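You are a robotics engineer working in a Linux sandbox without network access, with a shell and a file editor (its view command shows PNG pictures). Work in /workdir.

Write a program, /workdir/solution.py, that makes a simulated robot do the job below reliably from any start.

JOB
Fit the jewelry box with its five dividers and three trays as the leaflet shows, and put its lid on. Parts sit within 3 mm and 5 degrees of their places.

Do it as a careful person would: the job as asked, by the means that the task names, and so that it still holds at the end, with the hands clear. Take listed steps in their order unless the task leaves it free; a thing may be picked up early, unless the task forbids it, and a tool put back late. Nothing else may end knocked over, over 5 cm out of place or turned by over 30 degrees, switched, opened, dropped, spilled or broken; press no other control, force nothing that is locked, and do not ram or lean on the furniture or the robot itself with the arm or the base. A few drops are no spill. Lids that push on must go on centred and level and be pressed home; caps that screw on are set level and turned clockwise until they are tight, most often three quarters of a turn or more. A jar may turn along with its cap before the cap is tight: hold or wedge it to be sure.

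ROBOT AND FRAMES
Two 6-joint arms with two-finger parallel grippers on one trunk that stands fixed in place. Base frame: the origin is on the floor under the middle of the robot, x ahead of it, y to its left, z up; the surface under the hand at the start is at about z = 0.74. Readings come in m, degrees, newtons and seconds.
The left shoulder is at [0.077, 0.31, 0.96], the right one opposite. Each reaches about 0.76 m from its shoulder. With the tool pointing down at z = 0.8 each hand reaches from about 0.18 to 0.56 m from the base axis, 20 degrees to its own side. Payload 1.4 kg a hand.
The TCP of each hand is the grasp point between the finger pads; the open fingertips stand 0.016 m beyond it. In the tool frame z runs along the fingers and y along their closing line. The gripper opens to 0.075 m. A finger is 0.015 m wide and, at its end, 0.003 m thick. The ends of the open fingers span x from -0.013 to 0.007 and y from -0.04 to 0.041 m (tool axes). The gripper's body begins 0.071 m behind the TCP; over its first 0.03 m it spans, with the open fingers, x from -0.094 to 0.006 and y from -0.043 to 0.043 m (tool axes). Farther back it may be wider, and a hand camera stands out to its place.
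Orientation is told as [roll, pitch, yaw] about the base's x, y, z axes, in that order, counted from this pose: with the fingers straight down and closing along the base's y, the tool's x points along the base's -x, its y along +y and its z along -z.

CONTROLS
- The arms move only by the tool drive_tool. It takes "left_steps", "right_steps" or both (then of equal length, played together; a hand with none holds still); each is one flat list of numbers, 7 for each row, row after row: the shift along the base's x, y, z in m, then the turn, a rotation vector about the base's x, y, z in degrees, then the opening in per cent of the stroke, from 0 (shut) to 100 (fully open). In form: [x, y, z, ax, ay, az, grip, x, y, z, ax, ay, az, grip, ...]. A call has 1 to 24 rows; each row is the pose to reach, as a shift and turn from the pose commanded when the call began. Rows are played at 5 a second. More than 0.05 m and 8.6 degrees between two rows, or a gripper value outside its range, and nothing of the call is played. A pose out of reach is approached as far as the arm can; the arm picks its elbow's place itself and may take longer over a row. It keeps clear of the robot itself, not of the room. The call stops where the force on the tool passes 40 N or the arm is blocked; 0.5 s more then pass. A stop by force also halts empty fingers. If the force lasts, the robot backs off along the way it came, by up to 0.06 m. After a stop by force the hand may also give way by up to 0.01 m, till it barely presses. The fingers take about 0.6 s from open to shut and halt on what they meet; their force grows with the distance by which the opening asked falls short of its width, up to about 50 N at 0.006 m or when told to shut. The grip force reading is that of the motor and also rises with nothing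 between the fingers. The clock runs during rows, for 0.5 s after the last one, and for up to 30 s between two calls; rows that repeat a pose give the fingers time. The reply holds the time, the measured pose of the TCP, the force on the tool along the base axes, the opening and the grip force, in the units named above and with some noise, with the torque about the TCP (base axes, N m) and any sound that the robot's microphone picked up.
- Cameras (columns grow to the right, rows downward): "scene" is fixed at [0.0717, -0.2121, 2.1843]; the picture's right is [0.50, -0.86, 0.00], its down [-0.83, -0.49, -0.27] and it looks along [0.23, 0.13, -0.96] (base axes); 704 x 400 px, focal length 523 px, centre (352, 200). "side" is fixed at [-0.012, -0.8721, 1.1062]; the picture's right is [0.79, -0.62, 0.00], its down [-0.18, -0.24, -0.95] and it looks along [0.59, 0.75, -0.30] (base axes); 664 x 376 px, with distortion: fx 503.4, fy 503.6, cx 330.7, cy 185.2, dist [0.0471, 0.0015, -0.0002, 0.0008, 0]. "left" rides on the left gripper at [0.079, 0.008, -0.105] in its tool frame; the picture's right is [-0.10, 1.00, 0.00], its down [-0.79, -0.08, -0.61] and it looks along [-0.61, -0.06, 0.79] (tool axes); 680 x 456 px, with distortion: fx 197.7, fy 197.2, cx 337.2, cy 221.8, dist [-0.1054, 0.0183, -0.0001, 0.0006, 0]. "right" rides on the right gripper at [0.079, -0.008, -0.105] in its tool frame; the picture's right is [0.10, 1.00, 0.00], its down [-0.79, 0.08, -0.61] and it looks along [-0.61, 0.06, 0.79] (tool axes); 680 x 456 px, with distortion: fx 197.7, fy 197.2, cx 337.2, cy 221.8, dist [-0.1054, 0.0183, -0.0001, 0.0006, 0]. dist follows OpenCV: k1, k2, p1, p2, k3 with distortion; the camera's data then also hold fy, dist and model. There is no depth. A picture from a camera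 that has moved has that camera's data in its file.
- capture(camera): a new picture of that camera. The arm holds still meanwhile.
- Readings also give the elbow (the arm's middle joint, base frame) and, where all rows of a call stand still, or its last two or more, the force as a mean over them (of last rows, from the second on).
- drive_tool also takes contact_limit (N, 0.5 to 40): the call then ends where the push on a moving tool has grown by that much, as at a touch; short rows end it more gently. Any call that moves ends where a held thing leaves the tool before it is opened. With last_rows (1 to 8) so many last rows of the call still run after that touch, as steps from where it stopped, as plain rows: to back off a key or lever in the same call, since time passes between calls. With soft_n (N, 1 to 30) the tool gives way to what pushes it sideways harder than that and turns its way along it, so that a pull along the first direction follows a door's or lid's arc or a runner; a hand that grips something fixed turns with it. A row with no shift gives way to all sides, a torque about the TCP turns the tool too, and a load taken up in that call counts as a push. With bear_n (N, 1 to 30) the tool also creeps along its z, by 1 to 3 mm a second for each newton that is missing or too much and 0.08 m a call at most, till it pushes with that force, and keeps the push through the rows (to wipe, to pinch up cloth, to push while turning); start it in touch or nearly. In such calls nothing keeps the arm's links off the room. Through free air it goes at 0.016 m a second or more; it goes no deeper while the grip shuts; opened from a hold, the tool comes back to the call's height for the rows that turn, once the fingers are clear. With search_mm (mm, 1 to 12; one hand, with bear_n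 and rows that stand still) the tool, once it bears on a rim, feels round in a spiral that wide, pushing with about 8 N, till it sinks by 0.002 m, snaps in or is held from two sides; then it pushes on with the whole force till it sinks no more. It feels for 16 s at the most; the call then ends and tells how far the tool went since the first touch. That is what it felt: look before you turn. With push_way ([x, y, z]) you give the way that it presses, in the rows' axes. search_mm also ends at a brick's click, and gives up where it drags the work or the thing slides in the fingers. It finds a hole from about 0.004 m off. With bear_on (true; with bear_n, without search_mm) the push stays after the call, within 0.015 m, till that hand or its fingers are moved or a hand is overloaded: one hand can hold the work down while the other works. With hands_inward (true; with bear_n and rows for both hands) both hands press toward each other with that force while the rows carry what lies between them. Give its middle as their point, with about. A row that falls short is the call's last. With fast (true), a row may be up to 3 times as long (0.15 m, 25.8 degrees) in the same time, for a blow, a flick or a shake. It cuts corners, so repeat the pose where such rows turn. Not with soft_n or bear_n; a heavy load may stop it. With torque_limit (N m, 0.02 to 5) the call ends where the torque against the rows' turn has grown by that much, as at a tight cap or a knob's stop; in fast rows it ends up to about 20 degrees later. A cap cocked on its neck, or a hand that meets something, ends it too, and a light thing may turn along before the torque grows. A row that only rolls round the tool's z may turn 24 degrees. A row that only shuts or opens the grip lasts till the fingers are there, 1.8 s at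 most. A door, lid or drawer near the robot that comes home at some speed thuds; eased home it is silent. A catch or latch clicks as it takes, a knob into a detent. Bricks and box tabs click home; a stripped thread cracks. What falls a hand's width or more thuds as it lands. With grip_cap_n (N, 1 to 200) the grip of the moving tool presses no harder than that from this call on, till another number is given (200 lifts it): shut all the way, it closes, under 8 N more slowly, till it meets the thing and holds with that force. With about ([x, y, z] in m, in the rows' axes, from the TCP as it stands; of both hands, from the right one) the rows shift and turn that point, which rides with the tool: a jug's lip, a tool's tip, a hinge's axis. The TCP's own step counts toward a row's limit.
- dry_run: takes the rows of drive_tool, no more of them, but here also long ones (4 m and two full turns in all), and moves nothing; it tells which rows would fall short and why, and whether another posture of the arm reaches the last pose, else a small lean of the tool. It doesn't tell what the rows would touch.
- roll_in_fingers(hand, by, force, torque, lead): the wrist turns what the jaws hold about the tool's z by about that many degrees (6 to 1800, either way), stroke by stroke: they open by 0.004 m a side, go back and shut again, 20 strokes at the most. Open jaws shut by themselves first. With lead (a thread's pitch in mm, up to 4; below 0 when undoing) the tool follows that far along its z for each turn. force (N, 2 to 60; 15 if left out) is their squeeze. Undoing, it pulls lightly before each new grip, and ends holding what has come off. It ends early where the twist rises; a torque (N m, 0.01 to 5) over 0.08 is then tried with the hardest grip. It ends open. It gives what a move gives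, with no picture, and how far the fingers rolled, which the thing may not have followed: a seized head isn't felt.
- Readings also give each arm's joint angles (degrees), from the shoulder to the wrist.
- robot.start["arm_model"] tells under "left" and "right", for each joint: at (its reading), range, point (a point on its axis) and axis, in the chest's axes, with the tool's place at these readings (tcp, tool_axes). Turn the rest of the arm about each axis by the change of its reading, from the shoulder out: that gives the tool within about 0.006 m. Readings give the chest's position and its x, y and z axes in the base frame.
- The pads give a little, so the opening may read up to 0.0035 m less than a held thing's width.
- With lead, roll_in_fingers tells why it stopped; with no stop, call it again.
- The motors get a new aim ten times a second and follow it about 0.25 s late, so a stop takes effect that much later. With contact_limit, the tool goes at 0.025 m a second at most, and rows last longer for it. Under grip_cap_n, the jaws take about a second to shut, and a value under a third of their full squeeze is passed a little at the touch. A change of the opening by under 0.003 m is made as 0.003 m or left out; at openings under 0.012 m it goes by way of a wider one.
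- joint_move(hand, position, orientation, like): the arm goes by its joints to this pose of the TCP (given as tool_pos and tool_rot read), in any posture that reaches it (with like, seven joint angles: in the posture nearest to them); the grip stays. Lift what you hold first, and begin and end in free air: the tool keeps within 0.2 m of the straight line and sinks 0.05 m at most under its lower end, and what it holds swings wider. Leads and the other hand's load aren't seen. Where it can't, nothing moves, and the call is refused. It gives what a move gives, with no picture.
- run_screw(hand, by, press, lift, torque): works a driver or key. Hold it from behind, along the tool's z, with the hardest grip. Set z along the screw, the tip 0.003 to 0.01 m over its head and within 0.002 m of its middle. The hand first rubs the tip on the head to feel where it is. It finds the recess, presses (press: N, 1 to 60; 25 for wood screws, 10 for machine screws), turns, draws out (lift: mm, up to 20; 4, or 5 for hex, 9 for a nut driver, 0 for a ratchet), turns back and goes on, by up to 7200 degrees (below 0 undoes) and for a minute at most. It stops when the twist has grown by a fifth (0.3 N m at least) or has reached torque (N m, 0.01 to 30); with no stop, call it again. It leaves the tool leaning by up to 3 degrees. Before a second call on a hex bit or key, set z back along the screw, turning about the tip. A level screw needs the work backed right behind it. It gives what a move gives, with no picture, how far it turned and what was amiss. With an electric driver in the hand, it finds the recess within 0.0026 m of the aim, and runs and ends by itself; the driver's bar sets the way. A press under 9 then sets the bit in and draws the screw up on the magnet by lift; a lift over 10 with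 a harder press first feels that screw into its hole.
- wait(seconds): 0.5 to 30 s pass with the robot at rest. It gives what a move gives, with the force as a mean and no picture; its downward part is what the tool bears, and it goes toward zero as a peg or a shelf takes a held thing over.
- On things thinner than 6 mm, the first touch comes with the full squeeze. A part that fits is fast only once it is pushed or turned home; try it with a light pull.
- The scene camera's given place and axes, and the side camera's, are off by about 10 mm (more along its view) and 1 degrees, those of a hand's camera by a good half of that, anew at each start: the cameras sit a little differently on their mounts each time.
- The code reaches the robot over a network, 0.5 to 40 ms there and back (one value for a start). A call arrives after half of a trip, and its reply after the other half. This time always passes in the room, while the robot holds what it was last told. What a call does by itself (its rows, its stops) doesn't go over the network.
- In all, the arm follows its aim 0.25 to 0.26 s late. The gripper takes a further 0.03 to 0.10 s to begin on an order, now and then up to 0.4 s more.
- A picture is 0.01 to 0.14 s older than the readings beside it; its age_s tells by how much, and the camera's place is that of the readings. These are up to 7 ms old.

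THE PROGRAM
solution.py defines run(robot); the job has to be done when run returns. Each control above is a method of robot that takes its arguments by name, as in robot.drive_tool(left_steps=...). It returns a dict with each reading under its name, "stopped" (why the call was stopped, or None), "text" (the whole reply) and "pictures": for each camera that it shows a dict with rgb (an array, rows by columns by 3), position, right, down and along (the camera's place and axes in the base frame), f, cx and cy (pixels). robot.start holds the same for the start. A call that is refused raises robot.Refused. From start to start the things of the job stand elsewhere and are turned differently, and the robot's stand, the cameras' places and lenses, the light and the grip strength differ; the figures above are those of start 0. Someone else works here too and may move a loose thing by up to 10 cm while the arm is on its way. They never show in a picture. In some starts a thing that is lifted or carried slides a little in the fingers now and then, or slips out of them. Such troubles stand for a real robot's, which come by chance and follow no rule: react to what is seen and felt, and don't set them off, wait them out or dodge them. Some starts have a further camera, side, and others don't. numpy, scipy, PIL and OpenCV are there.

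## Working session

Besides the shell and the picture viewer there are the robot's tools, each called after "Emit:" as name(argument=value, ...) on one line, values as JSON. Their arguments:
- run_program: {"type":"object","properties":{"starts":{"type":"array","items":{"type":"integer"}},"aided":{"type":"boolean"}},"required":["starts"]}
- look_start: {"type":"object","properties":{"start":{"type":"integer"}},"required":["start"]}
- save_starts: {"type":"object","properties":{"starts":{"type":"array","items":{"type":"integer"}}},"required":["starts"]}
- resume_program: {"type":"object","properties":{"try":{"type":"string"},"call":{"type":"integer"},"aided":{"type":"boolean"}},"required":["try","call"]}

Start 0 reads:
time_s: 0.0
left_tool_pos: [0.2688, 0.452, 1.0036]
left_tool_rot: [0.2, 0.5, 0.5]
left_force: [0.1, -0.1, 0.2]
left_torque: [-0.01, -0.02, 0.01]
left_gripper_width: 0.0751
left_grasp_force: 0.1
left_joint angles: [-30.8, 5.5, 0.0, 93.6, 81.3, 90.4, -30.3]
left_elbow: [0.099, 0.323, 1.223]
right_tool_pos: [0.2956, -0.156, 1.0246]
right_tool_rot: [0.6, -0.2, 0.4]
right_force: [0.1, -0.4, 0.8]
right_torque: [-0.01, -0.01, 0.0]
right_gripper_width: 0.0751
right_grasp_force: 0.1
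right_joint angles: [27.1, 9.7, 0.0, 83.9, 86.0, 89.6, 26.7]
right_elbow: [0.117, -0.271, 1.2199]
chest position: [0.0, -0.0001, 0.9599]
chest axes: [[1.0, 0.0004, 0.0], [-0.0004, 1.0, 0.0], [0.0, 0.0, 1.0]]
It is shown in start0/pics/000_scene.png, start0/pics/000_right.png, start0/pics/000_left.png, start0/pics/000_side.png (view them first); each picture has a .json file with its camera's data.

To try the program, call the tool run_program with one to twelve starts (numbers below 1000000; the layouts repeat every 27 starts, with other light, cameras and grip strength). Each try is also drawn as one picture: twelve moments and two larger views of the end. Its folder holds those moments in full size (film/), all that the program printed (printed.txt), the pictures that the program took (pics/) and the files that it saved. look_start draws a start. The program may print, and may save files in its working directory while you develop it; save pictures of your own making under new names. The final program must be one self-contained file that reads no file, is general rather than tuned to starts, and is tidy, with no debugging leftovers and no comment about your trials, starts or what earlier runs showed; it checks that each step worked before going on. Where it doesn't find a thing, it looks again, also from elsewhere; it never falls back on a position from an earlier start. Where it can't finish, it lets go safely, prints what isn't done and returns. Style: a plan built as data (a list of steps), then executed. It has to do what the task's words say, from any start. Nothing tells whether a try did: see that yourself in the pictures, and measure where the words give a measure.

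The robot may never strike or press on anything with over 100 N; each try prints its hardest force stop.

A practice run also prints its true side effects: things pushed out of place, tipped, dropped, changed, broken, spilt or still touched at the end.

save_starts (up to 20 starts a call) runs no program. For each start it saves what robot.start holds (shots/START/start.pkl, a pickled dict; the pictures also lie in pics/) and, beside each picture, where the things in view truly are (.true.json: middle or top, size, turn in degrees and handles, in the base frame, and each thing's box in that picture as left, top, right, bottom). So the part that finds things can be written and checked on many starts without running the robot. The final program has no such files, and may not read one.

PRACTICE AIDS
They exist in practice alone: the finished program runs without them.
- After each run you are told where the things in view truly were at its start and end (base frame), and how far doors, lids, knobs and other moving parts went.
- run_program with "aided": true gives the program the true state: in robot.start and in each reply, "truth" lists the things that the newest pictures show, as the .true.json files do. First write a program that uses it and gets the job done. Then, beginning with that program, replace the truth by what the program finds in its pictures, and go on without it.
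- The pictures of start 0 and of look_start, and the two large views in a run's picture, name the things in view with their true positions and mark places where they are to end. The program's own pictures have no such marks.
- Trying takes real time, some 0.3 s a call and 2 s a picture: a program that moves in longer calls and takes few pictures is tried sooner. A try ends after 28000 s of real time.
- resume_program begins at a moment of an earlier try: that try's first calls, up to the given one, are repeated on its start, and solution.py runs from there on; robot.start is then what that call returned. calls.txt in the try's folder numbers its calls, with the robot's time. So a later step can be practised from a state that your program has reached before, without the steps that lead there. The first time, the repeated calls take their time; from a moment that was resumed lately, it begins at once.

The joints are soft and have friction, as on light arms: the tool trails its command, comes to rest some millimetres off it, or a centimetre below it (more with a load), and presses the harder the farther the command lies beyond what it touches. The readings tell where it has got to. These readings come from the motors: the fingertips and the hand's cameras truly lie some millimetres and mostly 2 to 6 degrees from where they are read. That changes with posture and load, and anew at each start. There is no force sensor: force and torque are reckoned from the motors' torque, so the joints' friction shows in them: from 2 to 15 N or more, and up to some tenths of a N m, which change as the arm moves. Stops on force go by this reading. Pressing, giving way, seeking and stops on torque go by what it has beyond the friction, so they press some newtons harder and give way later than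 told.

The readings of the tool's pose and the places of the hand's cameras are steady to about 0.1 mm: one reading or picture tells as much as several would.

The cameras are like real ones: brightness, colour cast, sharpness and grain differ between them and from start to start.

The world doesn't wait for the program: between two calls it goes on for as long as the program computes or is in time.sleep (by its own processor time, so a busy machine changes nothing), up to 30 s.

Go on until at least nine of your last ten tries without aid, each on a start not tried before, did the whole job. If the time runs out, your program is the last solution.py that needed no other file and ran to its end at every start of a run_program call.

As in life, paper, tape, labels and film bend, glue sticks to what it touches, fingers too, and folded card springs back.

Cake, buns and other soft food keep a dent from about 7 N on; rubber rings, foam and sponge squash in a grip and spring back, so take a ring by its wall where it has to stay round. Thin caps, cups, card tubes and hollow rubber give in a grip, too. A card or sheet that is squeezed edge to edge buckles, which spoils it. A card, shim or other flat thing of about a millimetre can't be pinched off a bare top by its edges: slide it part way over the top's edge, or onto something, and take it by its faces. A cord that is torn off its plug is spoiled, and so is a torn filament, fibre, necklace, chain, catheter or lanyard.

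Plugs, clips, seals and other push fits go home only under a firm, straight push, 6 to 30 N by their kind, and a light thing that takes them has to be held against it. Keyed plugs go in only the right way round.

```bash
cd /workdir; ls -laR . | head -50; nproc; free -g; python3 -c "import numpy, scipy, cv2, PIL; print(numpy.__version__, scipy.__version__, cv2.__version__, PIL.__version__)"; python3 --version
```

```text
.:
total 16
drwxr-xr-x  4 agent agent 4096 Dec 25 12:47 .
drwxr-xr-x 22 root  root  4096 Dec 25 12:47 ..
drwxr-xr-x  2 agent agent 4096 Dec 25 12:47 pics
drwxr-xr-x  3 agent agent 4096 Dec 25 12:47 start0

./pics:
total 8
drwxr-xr-x 2 agent agent 4096 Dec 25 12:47 .
drwxr-xr-x 4 agent agent 4096 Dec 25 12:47 ..

./start0:
total 12
drwxr-xr-x 3 agent agent 4096 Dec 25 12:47 .
drwxr-xr-x 4 agent agent 4096 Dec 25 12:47 ..
drwxr-xr-x 2 agent agent 4096 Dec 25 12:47 pics

./start0/pics:
total 1800
drwxr-xr-x 2 agent agent   4096 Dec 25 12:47 .
drwxr-xr-x 3 agent agent   4096 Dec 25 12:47 ..
-rw-r--r-- 1 agent agent    276 Jan  1  1970 000_left.json
-rw-r--r-- 1 agent agent 428893 Jan  1  1970 000_left.png
-rw-r--r-- 1 agent agent    277 Jan  1  1970 000_right.json
-rw-r--r-- 1 agent agent 495613 Jan  1  1970 000_right.png
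-rw-r--r-- 1 agent agent    199 Jan  1  1970 000_scene.json
-rw-r--r-- 1 agent agent 495383 Jan  1  1970 000_scene.png
-rw-r--r-- 1 agent agent    275 Jan  1  1970 000_side.json
-rw-r--r-- 1 agent agent 394897 Jan  1  1970 000_side.png
2
               total        used        free      shared  buff/cache   available
Mem:               3           0           3           0           0           3
Swap:              0           0           0
2.3.5 1.16.1 4.12.0 12.3.0
Python 3.13.15
```

View /workdir/start0/pics/000_scene.png

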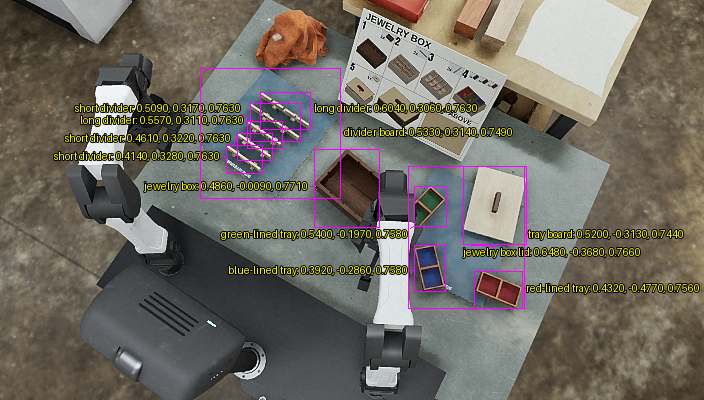

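View /workdir/start0/pics/000_right.png

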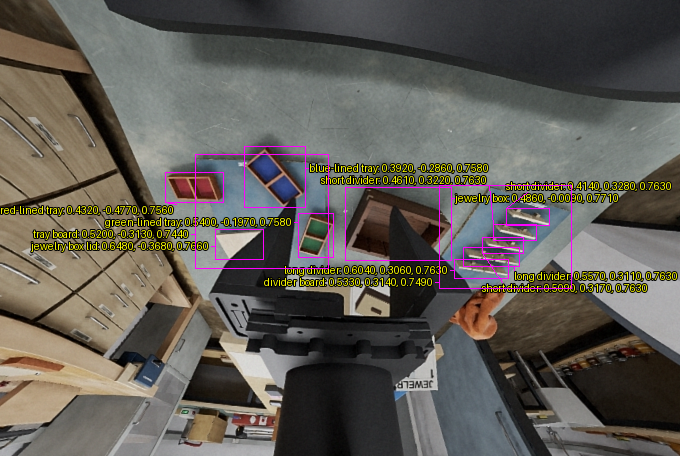

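View /workdir/start0/pics/000_left.png

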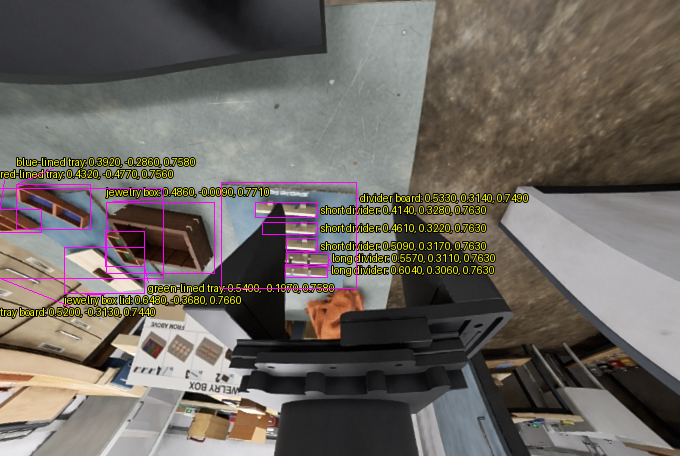

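View /workdir/start0/pics/000_side.png

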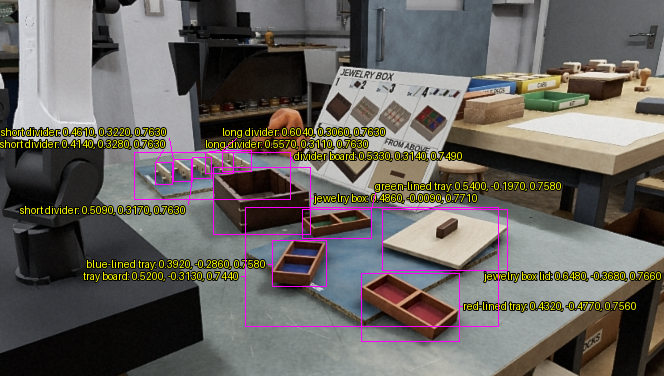

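Emit:
save_starts(starts=[0,1,2,3,4,5,6,7,8,9,10,11,12,13])

```text
shots/0: start.pkl, pics/000_scene.true.json, pics/000_right.true.json, pics/000_left.true.json, pics/000_side.true.json
shots/1: start.pkl, pics/000_scene.true.json, pics/000_right.true.json, pics/000_left.true.json, pics/000_side.true.json
shots/2: start.pkl, pics/000_scene.true.json, pics/000_right.true.json, pics/000_left.true.json, pics/000_side.true.json
shots/3: start.pkl, pics/000_scene.true.json, pics/000_right.true.json, pics/000_left.true.json, pics/000_side.true.json
shots/4: start.pkl, pics/000_scene.true.json, pics/000_right.true.json, pics/000_left.true.json, pics/000_side.true.json
shots/5: start.pkl, pics/000_scene.true.json, pics/000_right.true.json, pics/000_left.true.json, pics/000_side.true.json
shots/6: start.pkl, pics/000_scene.true.json, pics/000_right.true.json, pics/000_left.true.json, pics/000_side.true.json
shots/7: start.pkl, pics/000_scene.true.json, pics/000_right.true.json, pics/000_left.true.json, pics/000_side.true.json
shots/8: start.pkl, pics/000_scene.true.json, pics/000_right.true.json, pics/000_left.true.json, pics/000_side.true.json
shots/9: start.pkl, pics/000_scene.true.json, pics/000_right.true.json, pics/000_left.true.json, pics/000_side.true.json
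shots/10: start.pkl, pics/000_scene.true.json, pics/000_right.true.json, pics/000_left.true.json, pics/000_side.true.json
shots/11: start.pkl, pics/000_scene.true.json, pics/000_right.true.json, pics/000_left.true.json, pics/000_side.true.json
shots/12: start.pkl, pics/000_scene.true.json, pics/000_right.true.json, pics/000_left.true.json, pics/000_side.true.json
shots/13: start.pkl, pics/000_scene.true.json, pics/000_right.true.json, pics/000_left.true.json, pics/000_side.true.json
```

```bash
cd /workdir; cat start0/pics/*.json; echo; ls -R shots | head -40
```

```text
{"position": [0.1894, 0.4584, 1.109], "right": [0.0895, 0.996, 0.0023], "down": [0.7938, -0.0726, 0.6039], "along": [0.6016, -0.0522, -0.7971], "f": 197.7, "cx": 337.2, "cy": 221.8, "fy": 197.2, "dist": [-0.1054, 0.0183, -0.0001, 0.0006, 0], "model": "radial", "age_s": 0.036}{"position": [0.2164, -0.166, 1.1294], "right": [-0.1046, 0.9945, 0.0093], "down": [0.7852, 0.0769, 0.6146], "along": [0.6104, 0.0716, -0.7889], "f": 197.7, "cx": 337.2, "cy": 221.8, "fy": 197.2, "dist": [-0.1054, 0.0183, -0.0001, 0.0006, 0], "model": "radial", "age_s": 0.044}{"position": [0.0717, -0.2121, 2.1843], "right": [0.5036, -0.8639, 0.0], "down": [-0.8329, -0.4855, -0.2655], "along": [0.2294, 0.1337, -0.9641], "f": 523.2, "cx": 352.0, "cy": 200.0, "age_s": 0.016}{"position": [-0.012, -0.8721, 1.1062], "right": [0.7883, -0.6152, 0.0], "down": [-0.1846, -0.2366, -0.9539], "along": [0.5869, 0.752, -0.3001], "f": 503.4, "cx": 330.7, "cy": 185.2, "fy": 503.6, "dist": [0.0471, 0.0015, -0.0002, 0.0008, 0], "model": "radial", "age_s": 0.04}
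shots:
0
1
10
11
12
13
2
3
4
5
6
7
8
9

shots/0:
pics
start.pkl

shots/0/pics:
000_left.json
000_left.png
000_left.true.json
000_right.json
000_right.png
000_right.true.json
000_scene.json
000_scene.png
000_scene.true.json
000_side.json
000_side.png
000_side.true.json

shots/1:
pics
start.pkl

shots/1/pics:
000_left.json
```

```bash
cd /workdir; cat shots/0/pics/000_scene.true.json; echo; python3 -c "
import pickle
s=pickle.load(open('shots/0/start.pkl','rb'))
for k,v in s.items():
    if k=='pictures':
        for c,p in v.items():
            print(c,{a:(b.shape if hasattr(b,'shape') else b) for a,b in p.items()})
    else: print(k,':',v)
"
```

```text
{"time_s": 0.0, "things": [{"name": "jewelry box", "centre": [0.486, -0.009, 0.771], "size": [0.2, 0.14, 0.062], "yaw": -102.0, "tilt": 0, "foot_top_z": [0.74, 0.802], "box": [314, 149, 379, 227]}, {"name": "long divider", "centre": [0.557, 0.311, 0.763], "size": [0.183, 0.006, 0.028], "yaw": -97.0, "tilt": 0, "foot_top_z": [0.749, 0.777], "box": [250, 103, 300, 141]}, {"name": "long divider", "centre": [0.604, 0.306, 0.763], "size": [0.183, 0.006, 0.028], "yaw": -97.0, "tilt": 0, "foot_top_z": [0.749, 0.777], "box": [260, 92, 310, 129]}, {"name": "short divider", "centre": [0.414, 0.328, 0.763], "size": [0.123, 0.006, 0.028], "yaw": -97.0, "tilt": 0, "foot_top_z": [0.749, 0.777], "box": [226, 145, 262, 173]}, {"name": "short divider", "centre": [0.461, 0.322, 0.763], "size": [0.123, 0.006, 0.028], "yaw": -97.0, "tilt": 0, "foot_top_z": [0.749, 0.777], "box": [237, 133, 272, 160]}, {"name": "short divider", "centre": [0.509, 0.317, 0.763], "size": [0.123, 0.006, 0.028], "yaw": -97.0, "tilt": 0, "foot_top_z": [0.749, 0.777], "box": [247, 121, 282, 148]}, {"name": "red-lined tray", "centre": [0.432, -0.477, 0.756], "size":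 [0.058, 0.116, 0.018], "yaw": -172.0, "tilt": 7, "foot_top_z": [0.74, 0.772], "box": [474, 271, 522, 308]}, {"name": "green-lined tray", "centre": [0.54, -0.197, 0.758], "size": [0.058, 0.116, 0.018], "yaw": -105.0, "tilt": 0, "foot_top_z": [0.749, 0.767], "box": [414, 186, 446, 226]}, {"name": "blue-lined tray", "centre": [0.392, -0.286, 0.758], "size": [0.058, 0.116, 0.018], "yaw": -50.0, "tilt": 0, "foot_top_z": [0.749, 0.767], "box": [414, 245, 445, 291]}, {"name": "jewelry box lid", "centre": [0.648, -0.368, 0.766], "size": [0.2, 0.14, 0.034], "yaw": 12.0, "tilt": 0, "foot_top_z": [0.749, 0.783], "box": [463, 166, 526, 244]}, {"name": "tray board", "centre": [0.52, -0.313, 0.744], "size": [0.28, 0.32, 0.009], "yaw": -87.0, "tilt": 0, "foot_top_z": [0.74, 0.749], "box": [408, 166, 524, 308]}, {"name": "divider board", "centre": [0.533, 0.314, 0.749], "size": [0.28, 0.32, 0.019], "yaw": -97.0, "tilt": 0, "foot_top_z": [0.74, 0.759], "box": [200, 68, 340, 198]}]}
stopped : None
text : time_s: 0.0
left_tool_pos: [0.2688, 0.452, 1.0036]
left_tool_rot: [0.2, 0.5, 0.5]
left_force: [0.1, -0.1, 0.2]
left_torque: [-0.01, -0.02, 0.01]
left_gripper_width: 0.0751
left_grasp_force: 0.1
left_joint angles: [-30.8, 5.5, 0.0, 93.6, 81.3, 90.4, -30.3]
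left_elbow: [0.099, 0.323, 1.223]
right_tool_pos: [0.2956, -0.156, 1.0246]
right_tool_rot: [0.6, -0.2, 0.4]
right_force: [0.1, -0.4, 0.8]
right_torque: [-0.01, -0.01, 0.0]
right_gripper_width: 0.0751
right_grasp_force: 0.1
right_joint angles: [27.1, 9.7, 0.0, 83.9, 86.0, 89.6, 26.7]
right_elbow: [0.117, -0.271, 1.2199]
chest position: [0.0, -0.0001, 0.9599]
chest axes: [[1.0, 0.0004, 0.0], [-0.0004, 1.0, 0.0], [0.0, 0.0, 1.0]]
time_s : 0.0
left_tool_pos : [0.2688, 0.452, 1.0036]
left_tool_rot : [0.2, 0.5, 0.5]
left_force : [0.1, -0.1, 0.2]
left_torque : [-0.01, -0.02, 0.01]
left_gripper_width : 0.0751
left_grasp_force : 0.1
left_joint angles : [-30.8, 5.5, 0.0, 93.6, 81.3, 90.4, -30.3]
left_elbow : [0.099, 0.323, 1.223]
right_tool_pos : [0.2956, -0.156, 1.0246]
right_tool_rot : [0.6, -0.2, 0.4]
right_force : [0.1, -0.4, 0.8]
right_torque : [-0.01, -0.01, 0.0]
right_gripper_width : 0.0751
right_grasp_force : 0.1
right_joint angles : [27.1, 9.7, 0.0, 83.9, 86.0, 89.6, 26.7]
right_elbow : [0.117, -0.271, 1.2199]
chest position : [0.0, -0.0001, 0.9599]
chest axes : [[1.0, 0.0004, 0.0], [-0.0004, 1.0, 0.0], [0.0, 0.0, 1.0]]
scene {'position': (3,), 'right': (3,), 'down': (3,), 'along': (3,), 'f': 523.2, 'cx': 352.0, 'cy': 200.0, 'age_s': 0.016, 'rgb': (400, 704, 3)}
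right {'position': (3,), 'right': (3,), 'down': (3,), 'along': (3,), 'f': 197.7, 'cx': 337.2, 'cy': 221.8, 'fy': 197.2, 'dist': (5,), 'model': 'radial', 'age_s': 0.044, 'rgb': (456, 680, 3)}
left {'position': (3,), 'right': (3,), 'down': (3,), 'along': (3,), 'f': 197.7, 'cx': 337.2, 'cy': 221.8, 'fy': 197.2, 'dist': (5,), 'model': 'radial', 'age_s': 0.036, 'rgb': (456, 680, 3)}
side {'position': (3,), 'right': (3,), 'down': (3,), 'along': (3,), 'f': 503.4, 'cx': 330.7, 'cy': 185.2, 'fy': 503.6, 'dist': (5,), 'model': 'radial', 'age_s': 0.04, 'rgb': (376, 664, 3)}
arm_model : {'left': {'at': [-30.8, 5.45, 0.0, 93.61, 81.26, 90.43, -30.33], 'range': [[-148.0, 173.0], [-88.0, 118.0], [0.0, 0.0], [2.0, 175.0], [-88.0, 88.0], [2.0, 178.0], [-118.0, 118.0]], 'point': [[0.06, 0.3, -0.0409], [0.0772, 0.3102, 0.0], [0.0772, 0.3102, 0.0], [0.0987, 0.3231, 0.2628], [0.3147, 0.4518, 0.2834], [0.3482, 0.4718, 0.2092], [0.314, 0.4517, 0.1741]], 'axis': [[0.0, 0.0, -1.0], [-0.512, 0.859, 0.0], [0.0, 0.0, 0.0], [-0.512, 0.859, 0.0], [-0.512, 0.859, 0.0], [0.859, 0.512, -0.0057], [0.0087, -0.0035, 1.0]], 'slides': [False, False, False, False, False, False, False], 'tcp': [0.2689, 0.4518, 0.0435], 'tool_axes': [[-0.9999, -0.0081, 0.0087], [-0.0081, 1.0, 0.0035], [-0.0087, 0.0035, -1.0]]}, 'right': {'at': [27.07, 9.66, 0.0, 83.88, 86.02, 89.59, 26.65], 'range': [[-148.0, 173.0], [-88.0, 118.0], [0.0, 0.0], [2.0, 175.0], [-88.0, 88.0], [2.0, 178.0], [-118.0, 118.0]], 'point': [[0.06, -0.3, -0.0409], [0.0778, -0.2909, 0.0], [0.0778, -0.2909, 0.0], [0.1173, -0.2707, 0.2603], [0.3383, -0.1578, 0.305], [0.374, -0.1395, 0.2313], [0.3389, -0.1572, 0.1957]], 'axis': [[0.0, 0.0, 1.0], [-0.4551, 0.8905, 0.0], [0.0, 0.0, 0.0], [-0.4551, 0.8905, 0.0], [-0.4551, 0.8905, 0.0], [-0.8904, -0.455, -0.0077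], [0.0036, 0.0099, -0.9999]], 'slides': [False, False, False, False, False, False, False], 'tcp': [0.2954, -0.1562, 0.0646], 'tool_axes': [[-1.0, -0.0073, -0.0037], [-0.0074, 0.9999, 0.0099], [0.0036, 0.0099, -0.9999]]}}
```

Emit:
save_starts(starts=[14,15,16,17,18,19,20,21,22,23,24,25,26])

```text
shots/14: start.pkl, pics/000_scene.true.json, pics/000_right.true.json, pics/000_left.true.json, pics/000_side.true.json
shots/15: start.pkl, pics/000_scene.true.json, pics/000_right.true.json, pics/000_left.true.json, pics/000_side.true.json
shots/16: start.pkl, pics/000_scene.true.json, pics/000_right.true.json, pics/000_left.true.json, pics/000_side.true.json
shots/17: start.pkl, pics/000_scene.true.json, pics/000_right.true.json, pics/000_left.true.json, pics/000_side.true.json
shots/18: start.pkl, pics/000_scene.true.json, pics/000_right.true.json, pics/000_left.true.json, pics/000_side.true.json
shots/19: start.pkl, pics/000_scene.true.json, pics/000_right.true.json, pics/000_left.true.json, pics/000_side.true.json
shots/20: start.pkl, pics/000_scene.true.json, pics/000_right.true.json, pics/000_left.true.json, pics/000_side.true.json
shots/21: start.pkl, pics/000_scene.true.json, pics/000_right.true.json, pics/000_left.true.json, pics/000_side.true.json
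shots/22: start.pkl, pics/000_scene.true.json, pics/000_right.true.json, pics/000_left.true.json, pics/000_side.true.json
shots/23: start.pkl, pics/000_scene.true.json, pics/000_right.true.json, pics/000_left.true.json, pics/000_side.true.json
shots/24: start.pkl, pics/000_scene.true.json, pics/000_right.true.json, pics/000_left.true.json, pics/000_side.true.json
shots/25: start.pkl, pics/000_scene.true.json, pics/000_right.true.json, pics/000_left.true.json, pics/000_side.true.json
shots/26: start.pkl, pics/000_scene.true.json, pics/000_right.true.json, pics/000_left.true.json, pics/000_side.true.json
```

```bash
cd /workdir; mkdir -p tmp; cat > tmp/mont.py <<'EOF'
import sys, cv2, numpy as np
def mont(files, out, cols=3, scale=1.0, crop=None, labels=None):
    ims=[]
    for i,f in enumerate(files):
        im=cv2.imread(f) if isinstance(f,str) else f
        if crop: im=im[crop[1]:crop[3],crop[0]:crop[2]]
        im=cv2.resize(im,None,fx=scale,fy=scale,interpolation=cv2.INTER_CUBIC if scale>1 else cv2.INTER_AREA)
        lab = labels[i] if labels else (f if isinstance(f,str) else str(i))
        cv2.putText(im,lab[-34:],(3,14),cv2.FONT_HERSHEY_SIMPLEX,0.45,(0,255,255),1)
        ims.append(im)
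    h=max(i.shape[0] for i in ims); w=max(i.shape[1] for i in ims)
    rows=(len(ims)+cols-1)//cols
    M=np.zeros((rows*h,cols*w,3),np.uint8)
    for i,im in enumerate(ims):
        M[(i//cols)*h:(i//cols)*h+im.shape[0],(i%cols)*w:(i%cols)*w+im.shape[1]]=im
    cv2.imwrite(out,M)
EOF
python3 -c "
import sys; sys.path.insert(0,'tmp')
from mont import *
mont([f'shots/{i}/pics/000_scene.png' for i in range(9)],'tmp/m0.png',3,0.9)
mont([f'shots/{i}/pics/000_scene.png' for i in range(9,18)],'tmp/m1.png',3,0.9)
mont([f'shots/{i}/pics/000_scene.png' for i in range(18,27)],'tmp/m2.png',3,0.9)
mont(['shots/0/pics/000_scene.png'],'tmp/a.png',1,5,(300,0,560,240))
"
python3 - <<'EOF'
import json,pickle
for i in range(27):
    t=json.load(open(f'/workdir/shots/{i}/pics/000_scene.true.json'))['things']
    s=pickle.load(open(f'/workdir/shots/{i}/start.pkl','rb'))
    print(i, s['left_tool_pos'], s['right_tool_pos'], s['chest position'], s['pictures']['scene']['position'], s['pictures']['scene']['f'])
    for x in t:
        if i<4 or 'divider'!=x['name'][-7:]: print('    ',x['name'],x['centre'],x['size'],x['yaw'],x['tilt'])
    if i>5: break
EOF
```

```text
0 [0.2688, 0.452, 1.0036] [0.2956, -0.156, 1.0246] [0.0, -0.0001, 0.9599] [ 0.0717 -0.2121  2.1843] 523.2
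     jewelry box [0.486, -0.009, 0.771] [0.2, 0.14, 0.062] -102.0 0
     long divider [0.557, 0.311, 0.763] [0.183, 0.006, 0.028] -97.0 0
     long divider [0.604, 0.306, 0.763] [0.183, 0.006, 0.028] -97.0 0
     short divider [0.414, 0.328, 0.763] [0.123, 0.006, 0.028] -97.0 0
     short divider [0.461, 0.322, 0.763] [0.123, 0.006, 0.028] -97.0 0
     short divider [0.509, 0.317, 0.763] [0.123, 0.006, 0.028] -97.0 0
     red-lined tray [0.432, -0.477, 0.756] [0.058, 0.116, 0.018] -172.0 7
     green-lined tray [0.54, -0.197, 0.758] [0.058, 0.116, 0.018] -105.0 0
     blue-lined tray [0.392, -0.286, 0.758] [0.058, 0.116, 0.018] -50.0 0
     jewelry box lid [0.648, -0.368, 0.766] [0.2, 0.14, 0.034] 12.0 0
     tray board [0.52, -0.313, 0.744] [0.28, 0.32, 0.009] -87.0 0
     divider board [0.533, 0.314, 0.749] [0.28, 0.32, 0.019] -97.0 0
1 [0.2278, 0.5, 1.0304] [0.2841, -0.4197, 0.9722] [0.0, -0.0001, 0.9601] [ 0.0782 -0.2678  2.1525] 549.5
     jewelry box [0.503, 0.11, 0.771] [0.2, 0.14, 0.062] -72.0 0
     long divider [0.594, 0.389, 0.763] [0.183, 0.006, 0.028] -92.0 0
     long divider [0.642, 0.387, 0.763] [0.183, 0.006, 0.028] -92.0 0
     short divider [0.45, 0.395, 0.763] [0.123, 0.006, 0.028] -92.0 0
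     short divider [0.498, 0.393, 0.763] [0.123, 0.006, 0.028] -92.0 0
     short divider [0.546, 0.391, 0.763] [0.123, 0.006, 0.028] -92.0 0
     red-lined tray [0.545, -0.28, 0.758] [0.058, 0.116, 0.018] 35.0 0
     green-lined tray [0.683, 0.01, 0.749] [0.058, 0.116, 0.018] -117.0 0
     blue-lined tray [0.471, -0.121, 0.758] [0.058, 0.116, 0.018] 48.0 0
     jewelry box lid [0.706, -0.259, 0.766] [0.2, 0.14, 0.034] 78.0 0
     tray board [0.579, -0.215, 0.744] [0.28, 0.32, 0.009] -92.0 0
2 [0.1947, 0.5228, 0.9734] [0.272, -0.0344, 0.9748] [0.0, 0.0, 0.96] [0.0884 0.214  2.1971] 549.5
     jewelry box [0.514, 0.123, 0.771] [0.2, 0.14, 0.062] -97.0 0
     long divider [0.541, 0.443, 0.763] [0.183, 0.006, 0.028] -104.0 0
     long divider [0.588, 0.432, 0.763] [0.183, 0.006, 0.028] -104.0 0
     short divider [0.402, 0.477, 0.763] [0.123, 0.006, 0.028] -104.0 0
     short divider [0.448, 0.466, 0.763] [0.123, 0.006, 0.028] -104.0 0
     short divider [0.495, 0.454, 0.763] [0.123, 0.006, 0.028] -104.0 0
     red-lined tray [0.319, 0.011, 0.754] [0.058, 0.116, 0.018] 88.0 10
     green-lined tray [0.347, -0.091, 0.757] [0.058, 0.116, 0.018] -65.0 8
     blue-lined tray [0.562, -0.108, 0.758] [0.058, 0.116, 0.018] 162.0 0
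     jewelry box lid [0.386, -0.319, 0.764] [0.2, 0.14, 0.034] -111.0 4
     tray board [0.507, -0.162, 0.744] [0.28, 0.32, 0.009] -93.0 0
     divider board [0.518, 0.449, 0.749] [0.28, 0.32, 0.019] -104.0 0
3 [0.2717, 0.4482, 1.0121] [0.3055, -0.1415, 0.9998] [-0.0001, -0.0001, 0.96] [ 0.0437 -0.2466  2.2014] 471.6
     jewelry box [0.455, 0.001, 0.771] [0.2, 0.14, 0.062] -109.0 0
     long divider [0.54, 0.309, 0.763] [0.183, 0.006, 0.028] -92.0 0
     long divider [0.588, 0.307, 0.763] [0.183, 0.006, 0.028] -92.0 0
     short divider [0.396, 0.313, 0.763] [0.123, 0.006, 0.028] -92.0 0
     short divider [0.444, 0.311, 0.763] [0.123, 0.006, 0.028] -92.0 0
     short divider [0.492, 0.31, 0.763] [0.123, 0.006, 0.028] -92.0 0
     red-lined tray [0.333, -0.467, 0.756] [0.058, 0.116, 0.018] -180.0 12
     green-lined tray [0.355, -0.231, 0.758] [0.058, 0.116, 0.018] 130.0 0
     blue-lined tray [0.413, -0.346, 0.758] [0.058, 0.116, 0.018] -85.0 0
     jewelry box lid [0.597, -0.353, 0.766] [0.2, 0.14, 0.034] 11.0 0
     tray board [0.495, -0.34, 0.744] [0.28, 0.32, 0.009] -85.0 0
     divider board [0.516, 0.309, 0.749] [0.28, 0.32, 0.019] -92.0 0
4 [0.252, 0.105, 1.0193] [0.3036, -0.1397, 1.0078] [-0.0002, 0.0, 0.9601] [0.4524 0.0827 1.8309] 347.5
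     jewelry box [0.485, 0.013, 0.771] [0.2, 0.14, 0.062] -76.0 0
     red-lined tray [0.433, -0.412, 0.758] [0.058, 0.116, 0.018] 165.0 0
     green-lined tray [0.294, -0.125, 0.749] [0.058, 0.116, 0.018] -29.0 0
     blue-lined tray [0.432, -0.286, 0.758] [0.058, 0.116, 0.018] -90.0 0
     jewelry box lid [0.603, -0.244, 0.766] [0.2, 0.14, 0.034] 82.0 0
     tray board [0.514, -0.285, 0.744] [0.28, 0.32, 0.009] -90.0 0
     divider board [0.522, 0.296, 0.749] [0.28, 0.32, 0.019] -95.0 0
5 [0.2568, 0.4706, 1.0304] [0.3056, -0.1406, 0.975] [-0.0001, 0.0001, 0.9598] [ 0.0941 -0.352   2.2176] 487.5
     jewelry box [0.495, 0.058, 0.771] [0.2, 0.14, 0.062] -68.0 0
     red-lined tray [0.38, -0.426, 0.754] [0.058, 0.116, 0.018] 101.0 6
     green-lined tray [0.474, -0.148, 0.758] [0.058, 0.116, 0.018] -113.0 0
     blue-lined tray [0.415, -0.291, 0.758] [0.058, 0.116, 0.018] 37.0 0
     jewelry box lid [0.631, -0.359, 0.766] [0.2, 0.14, 0.034] -48.0 0
     tray board [0.517, -0.258, 0.744] [0.28, 0.32, 0.009] -95.0 0
     divider board [0.52, 0.351, 0.749] [0.28, 0.32, 0.019] -91.0 0
6 [0.3213, 0.0919, 0.9748] [0.2474, -0.4777, 0.9742] [0.0, -0.0, 0.9599] [0.1894 0.0308 1.8617] 549.5
     jewelry box [0.488, -0.006, 0.771] [0.2, 0.14, 0.062] -121.0 0
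     red-lined tray [0.444, -0.518, 0.749] [0.058, 0.116, 0.018] -90.0 0
     green-lined tray [0.325, -0.179, 0.754] [0.058, 0.116, 0.018] 95.0 5
     blue-lined tray [0.394, -0.328, 0.758] [0.058, 0.116, 0.018] 74.0 0
     jewelry box lid [0.691, -0.357, 0.765] [0.2, 0.14, 0.034] -161.0 5
     divider board [0.528, 0.32, 0.749] [0.28, 0.32, 0.019] -89.0 0
     tray board [0.522, -0.314, 0.744] [0.28, 0.32, 0.009] -90.0 0
```

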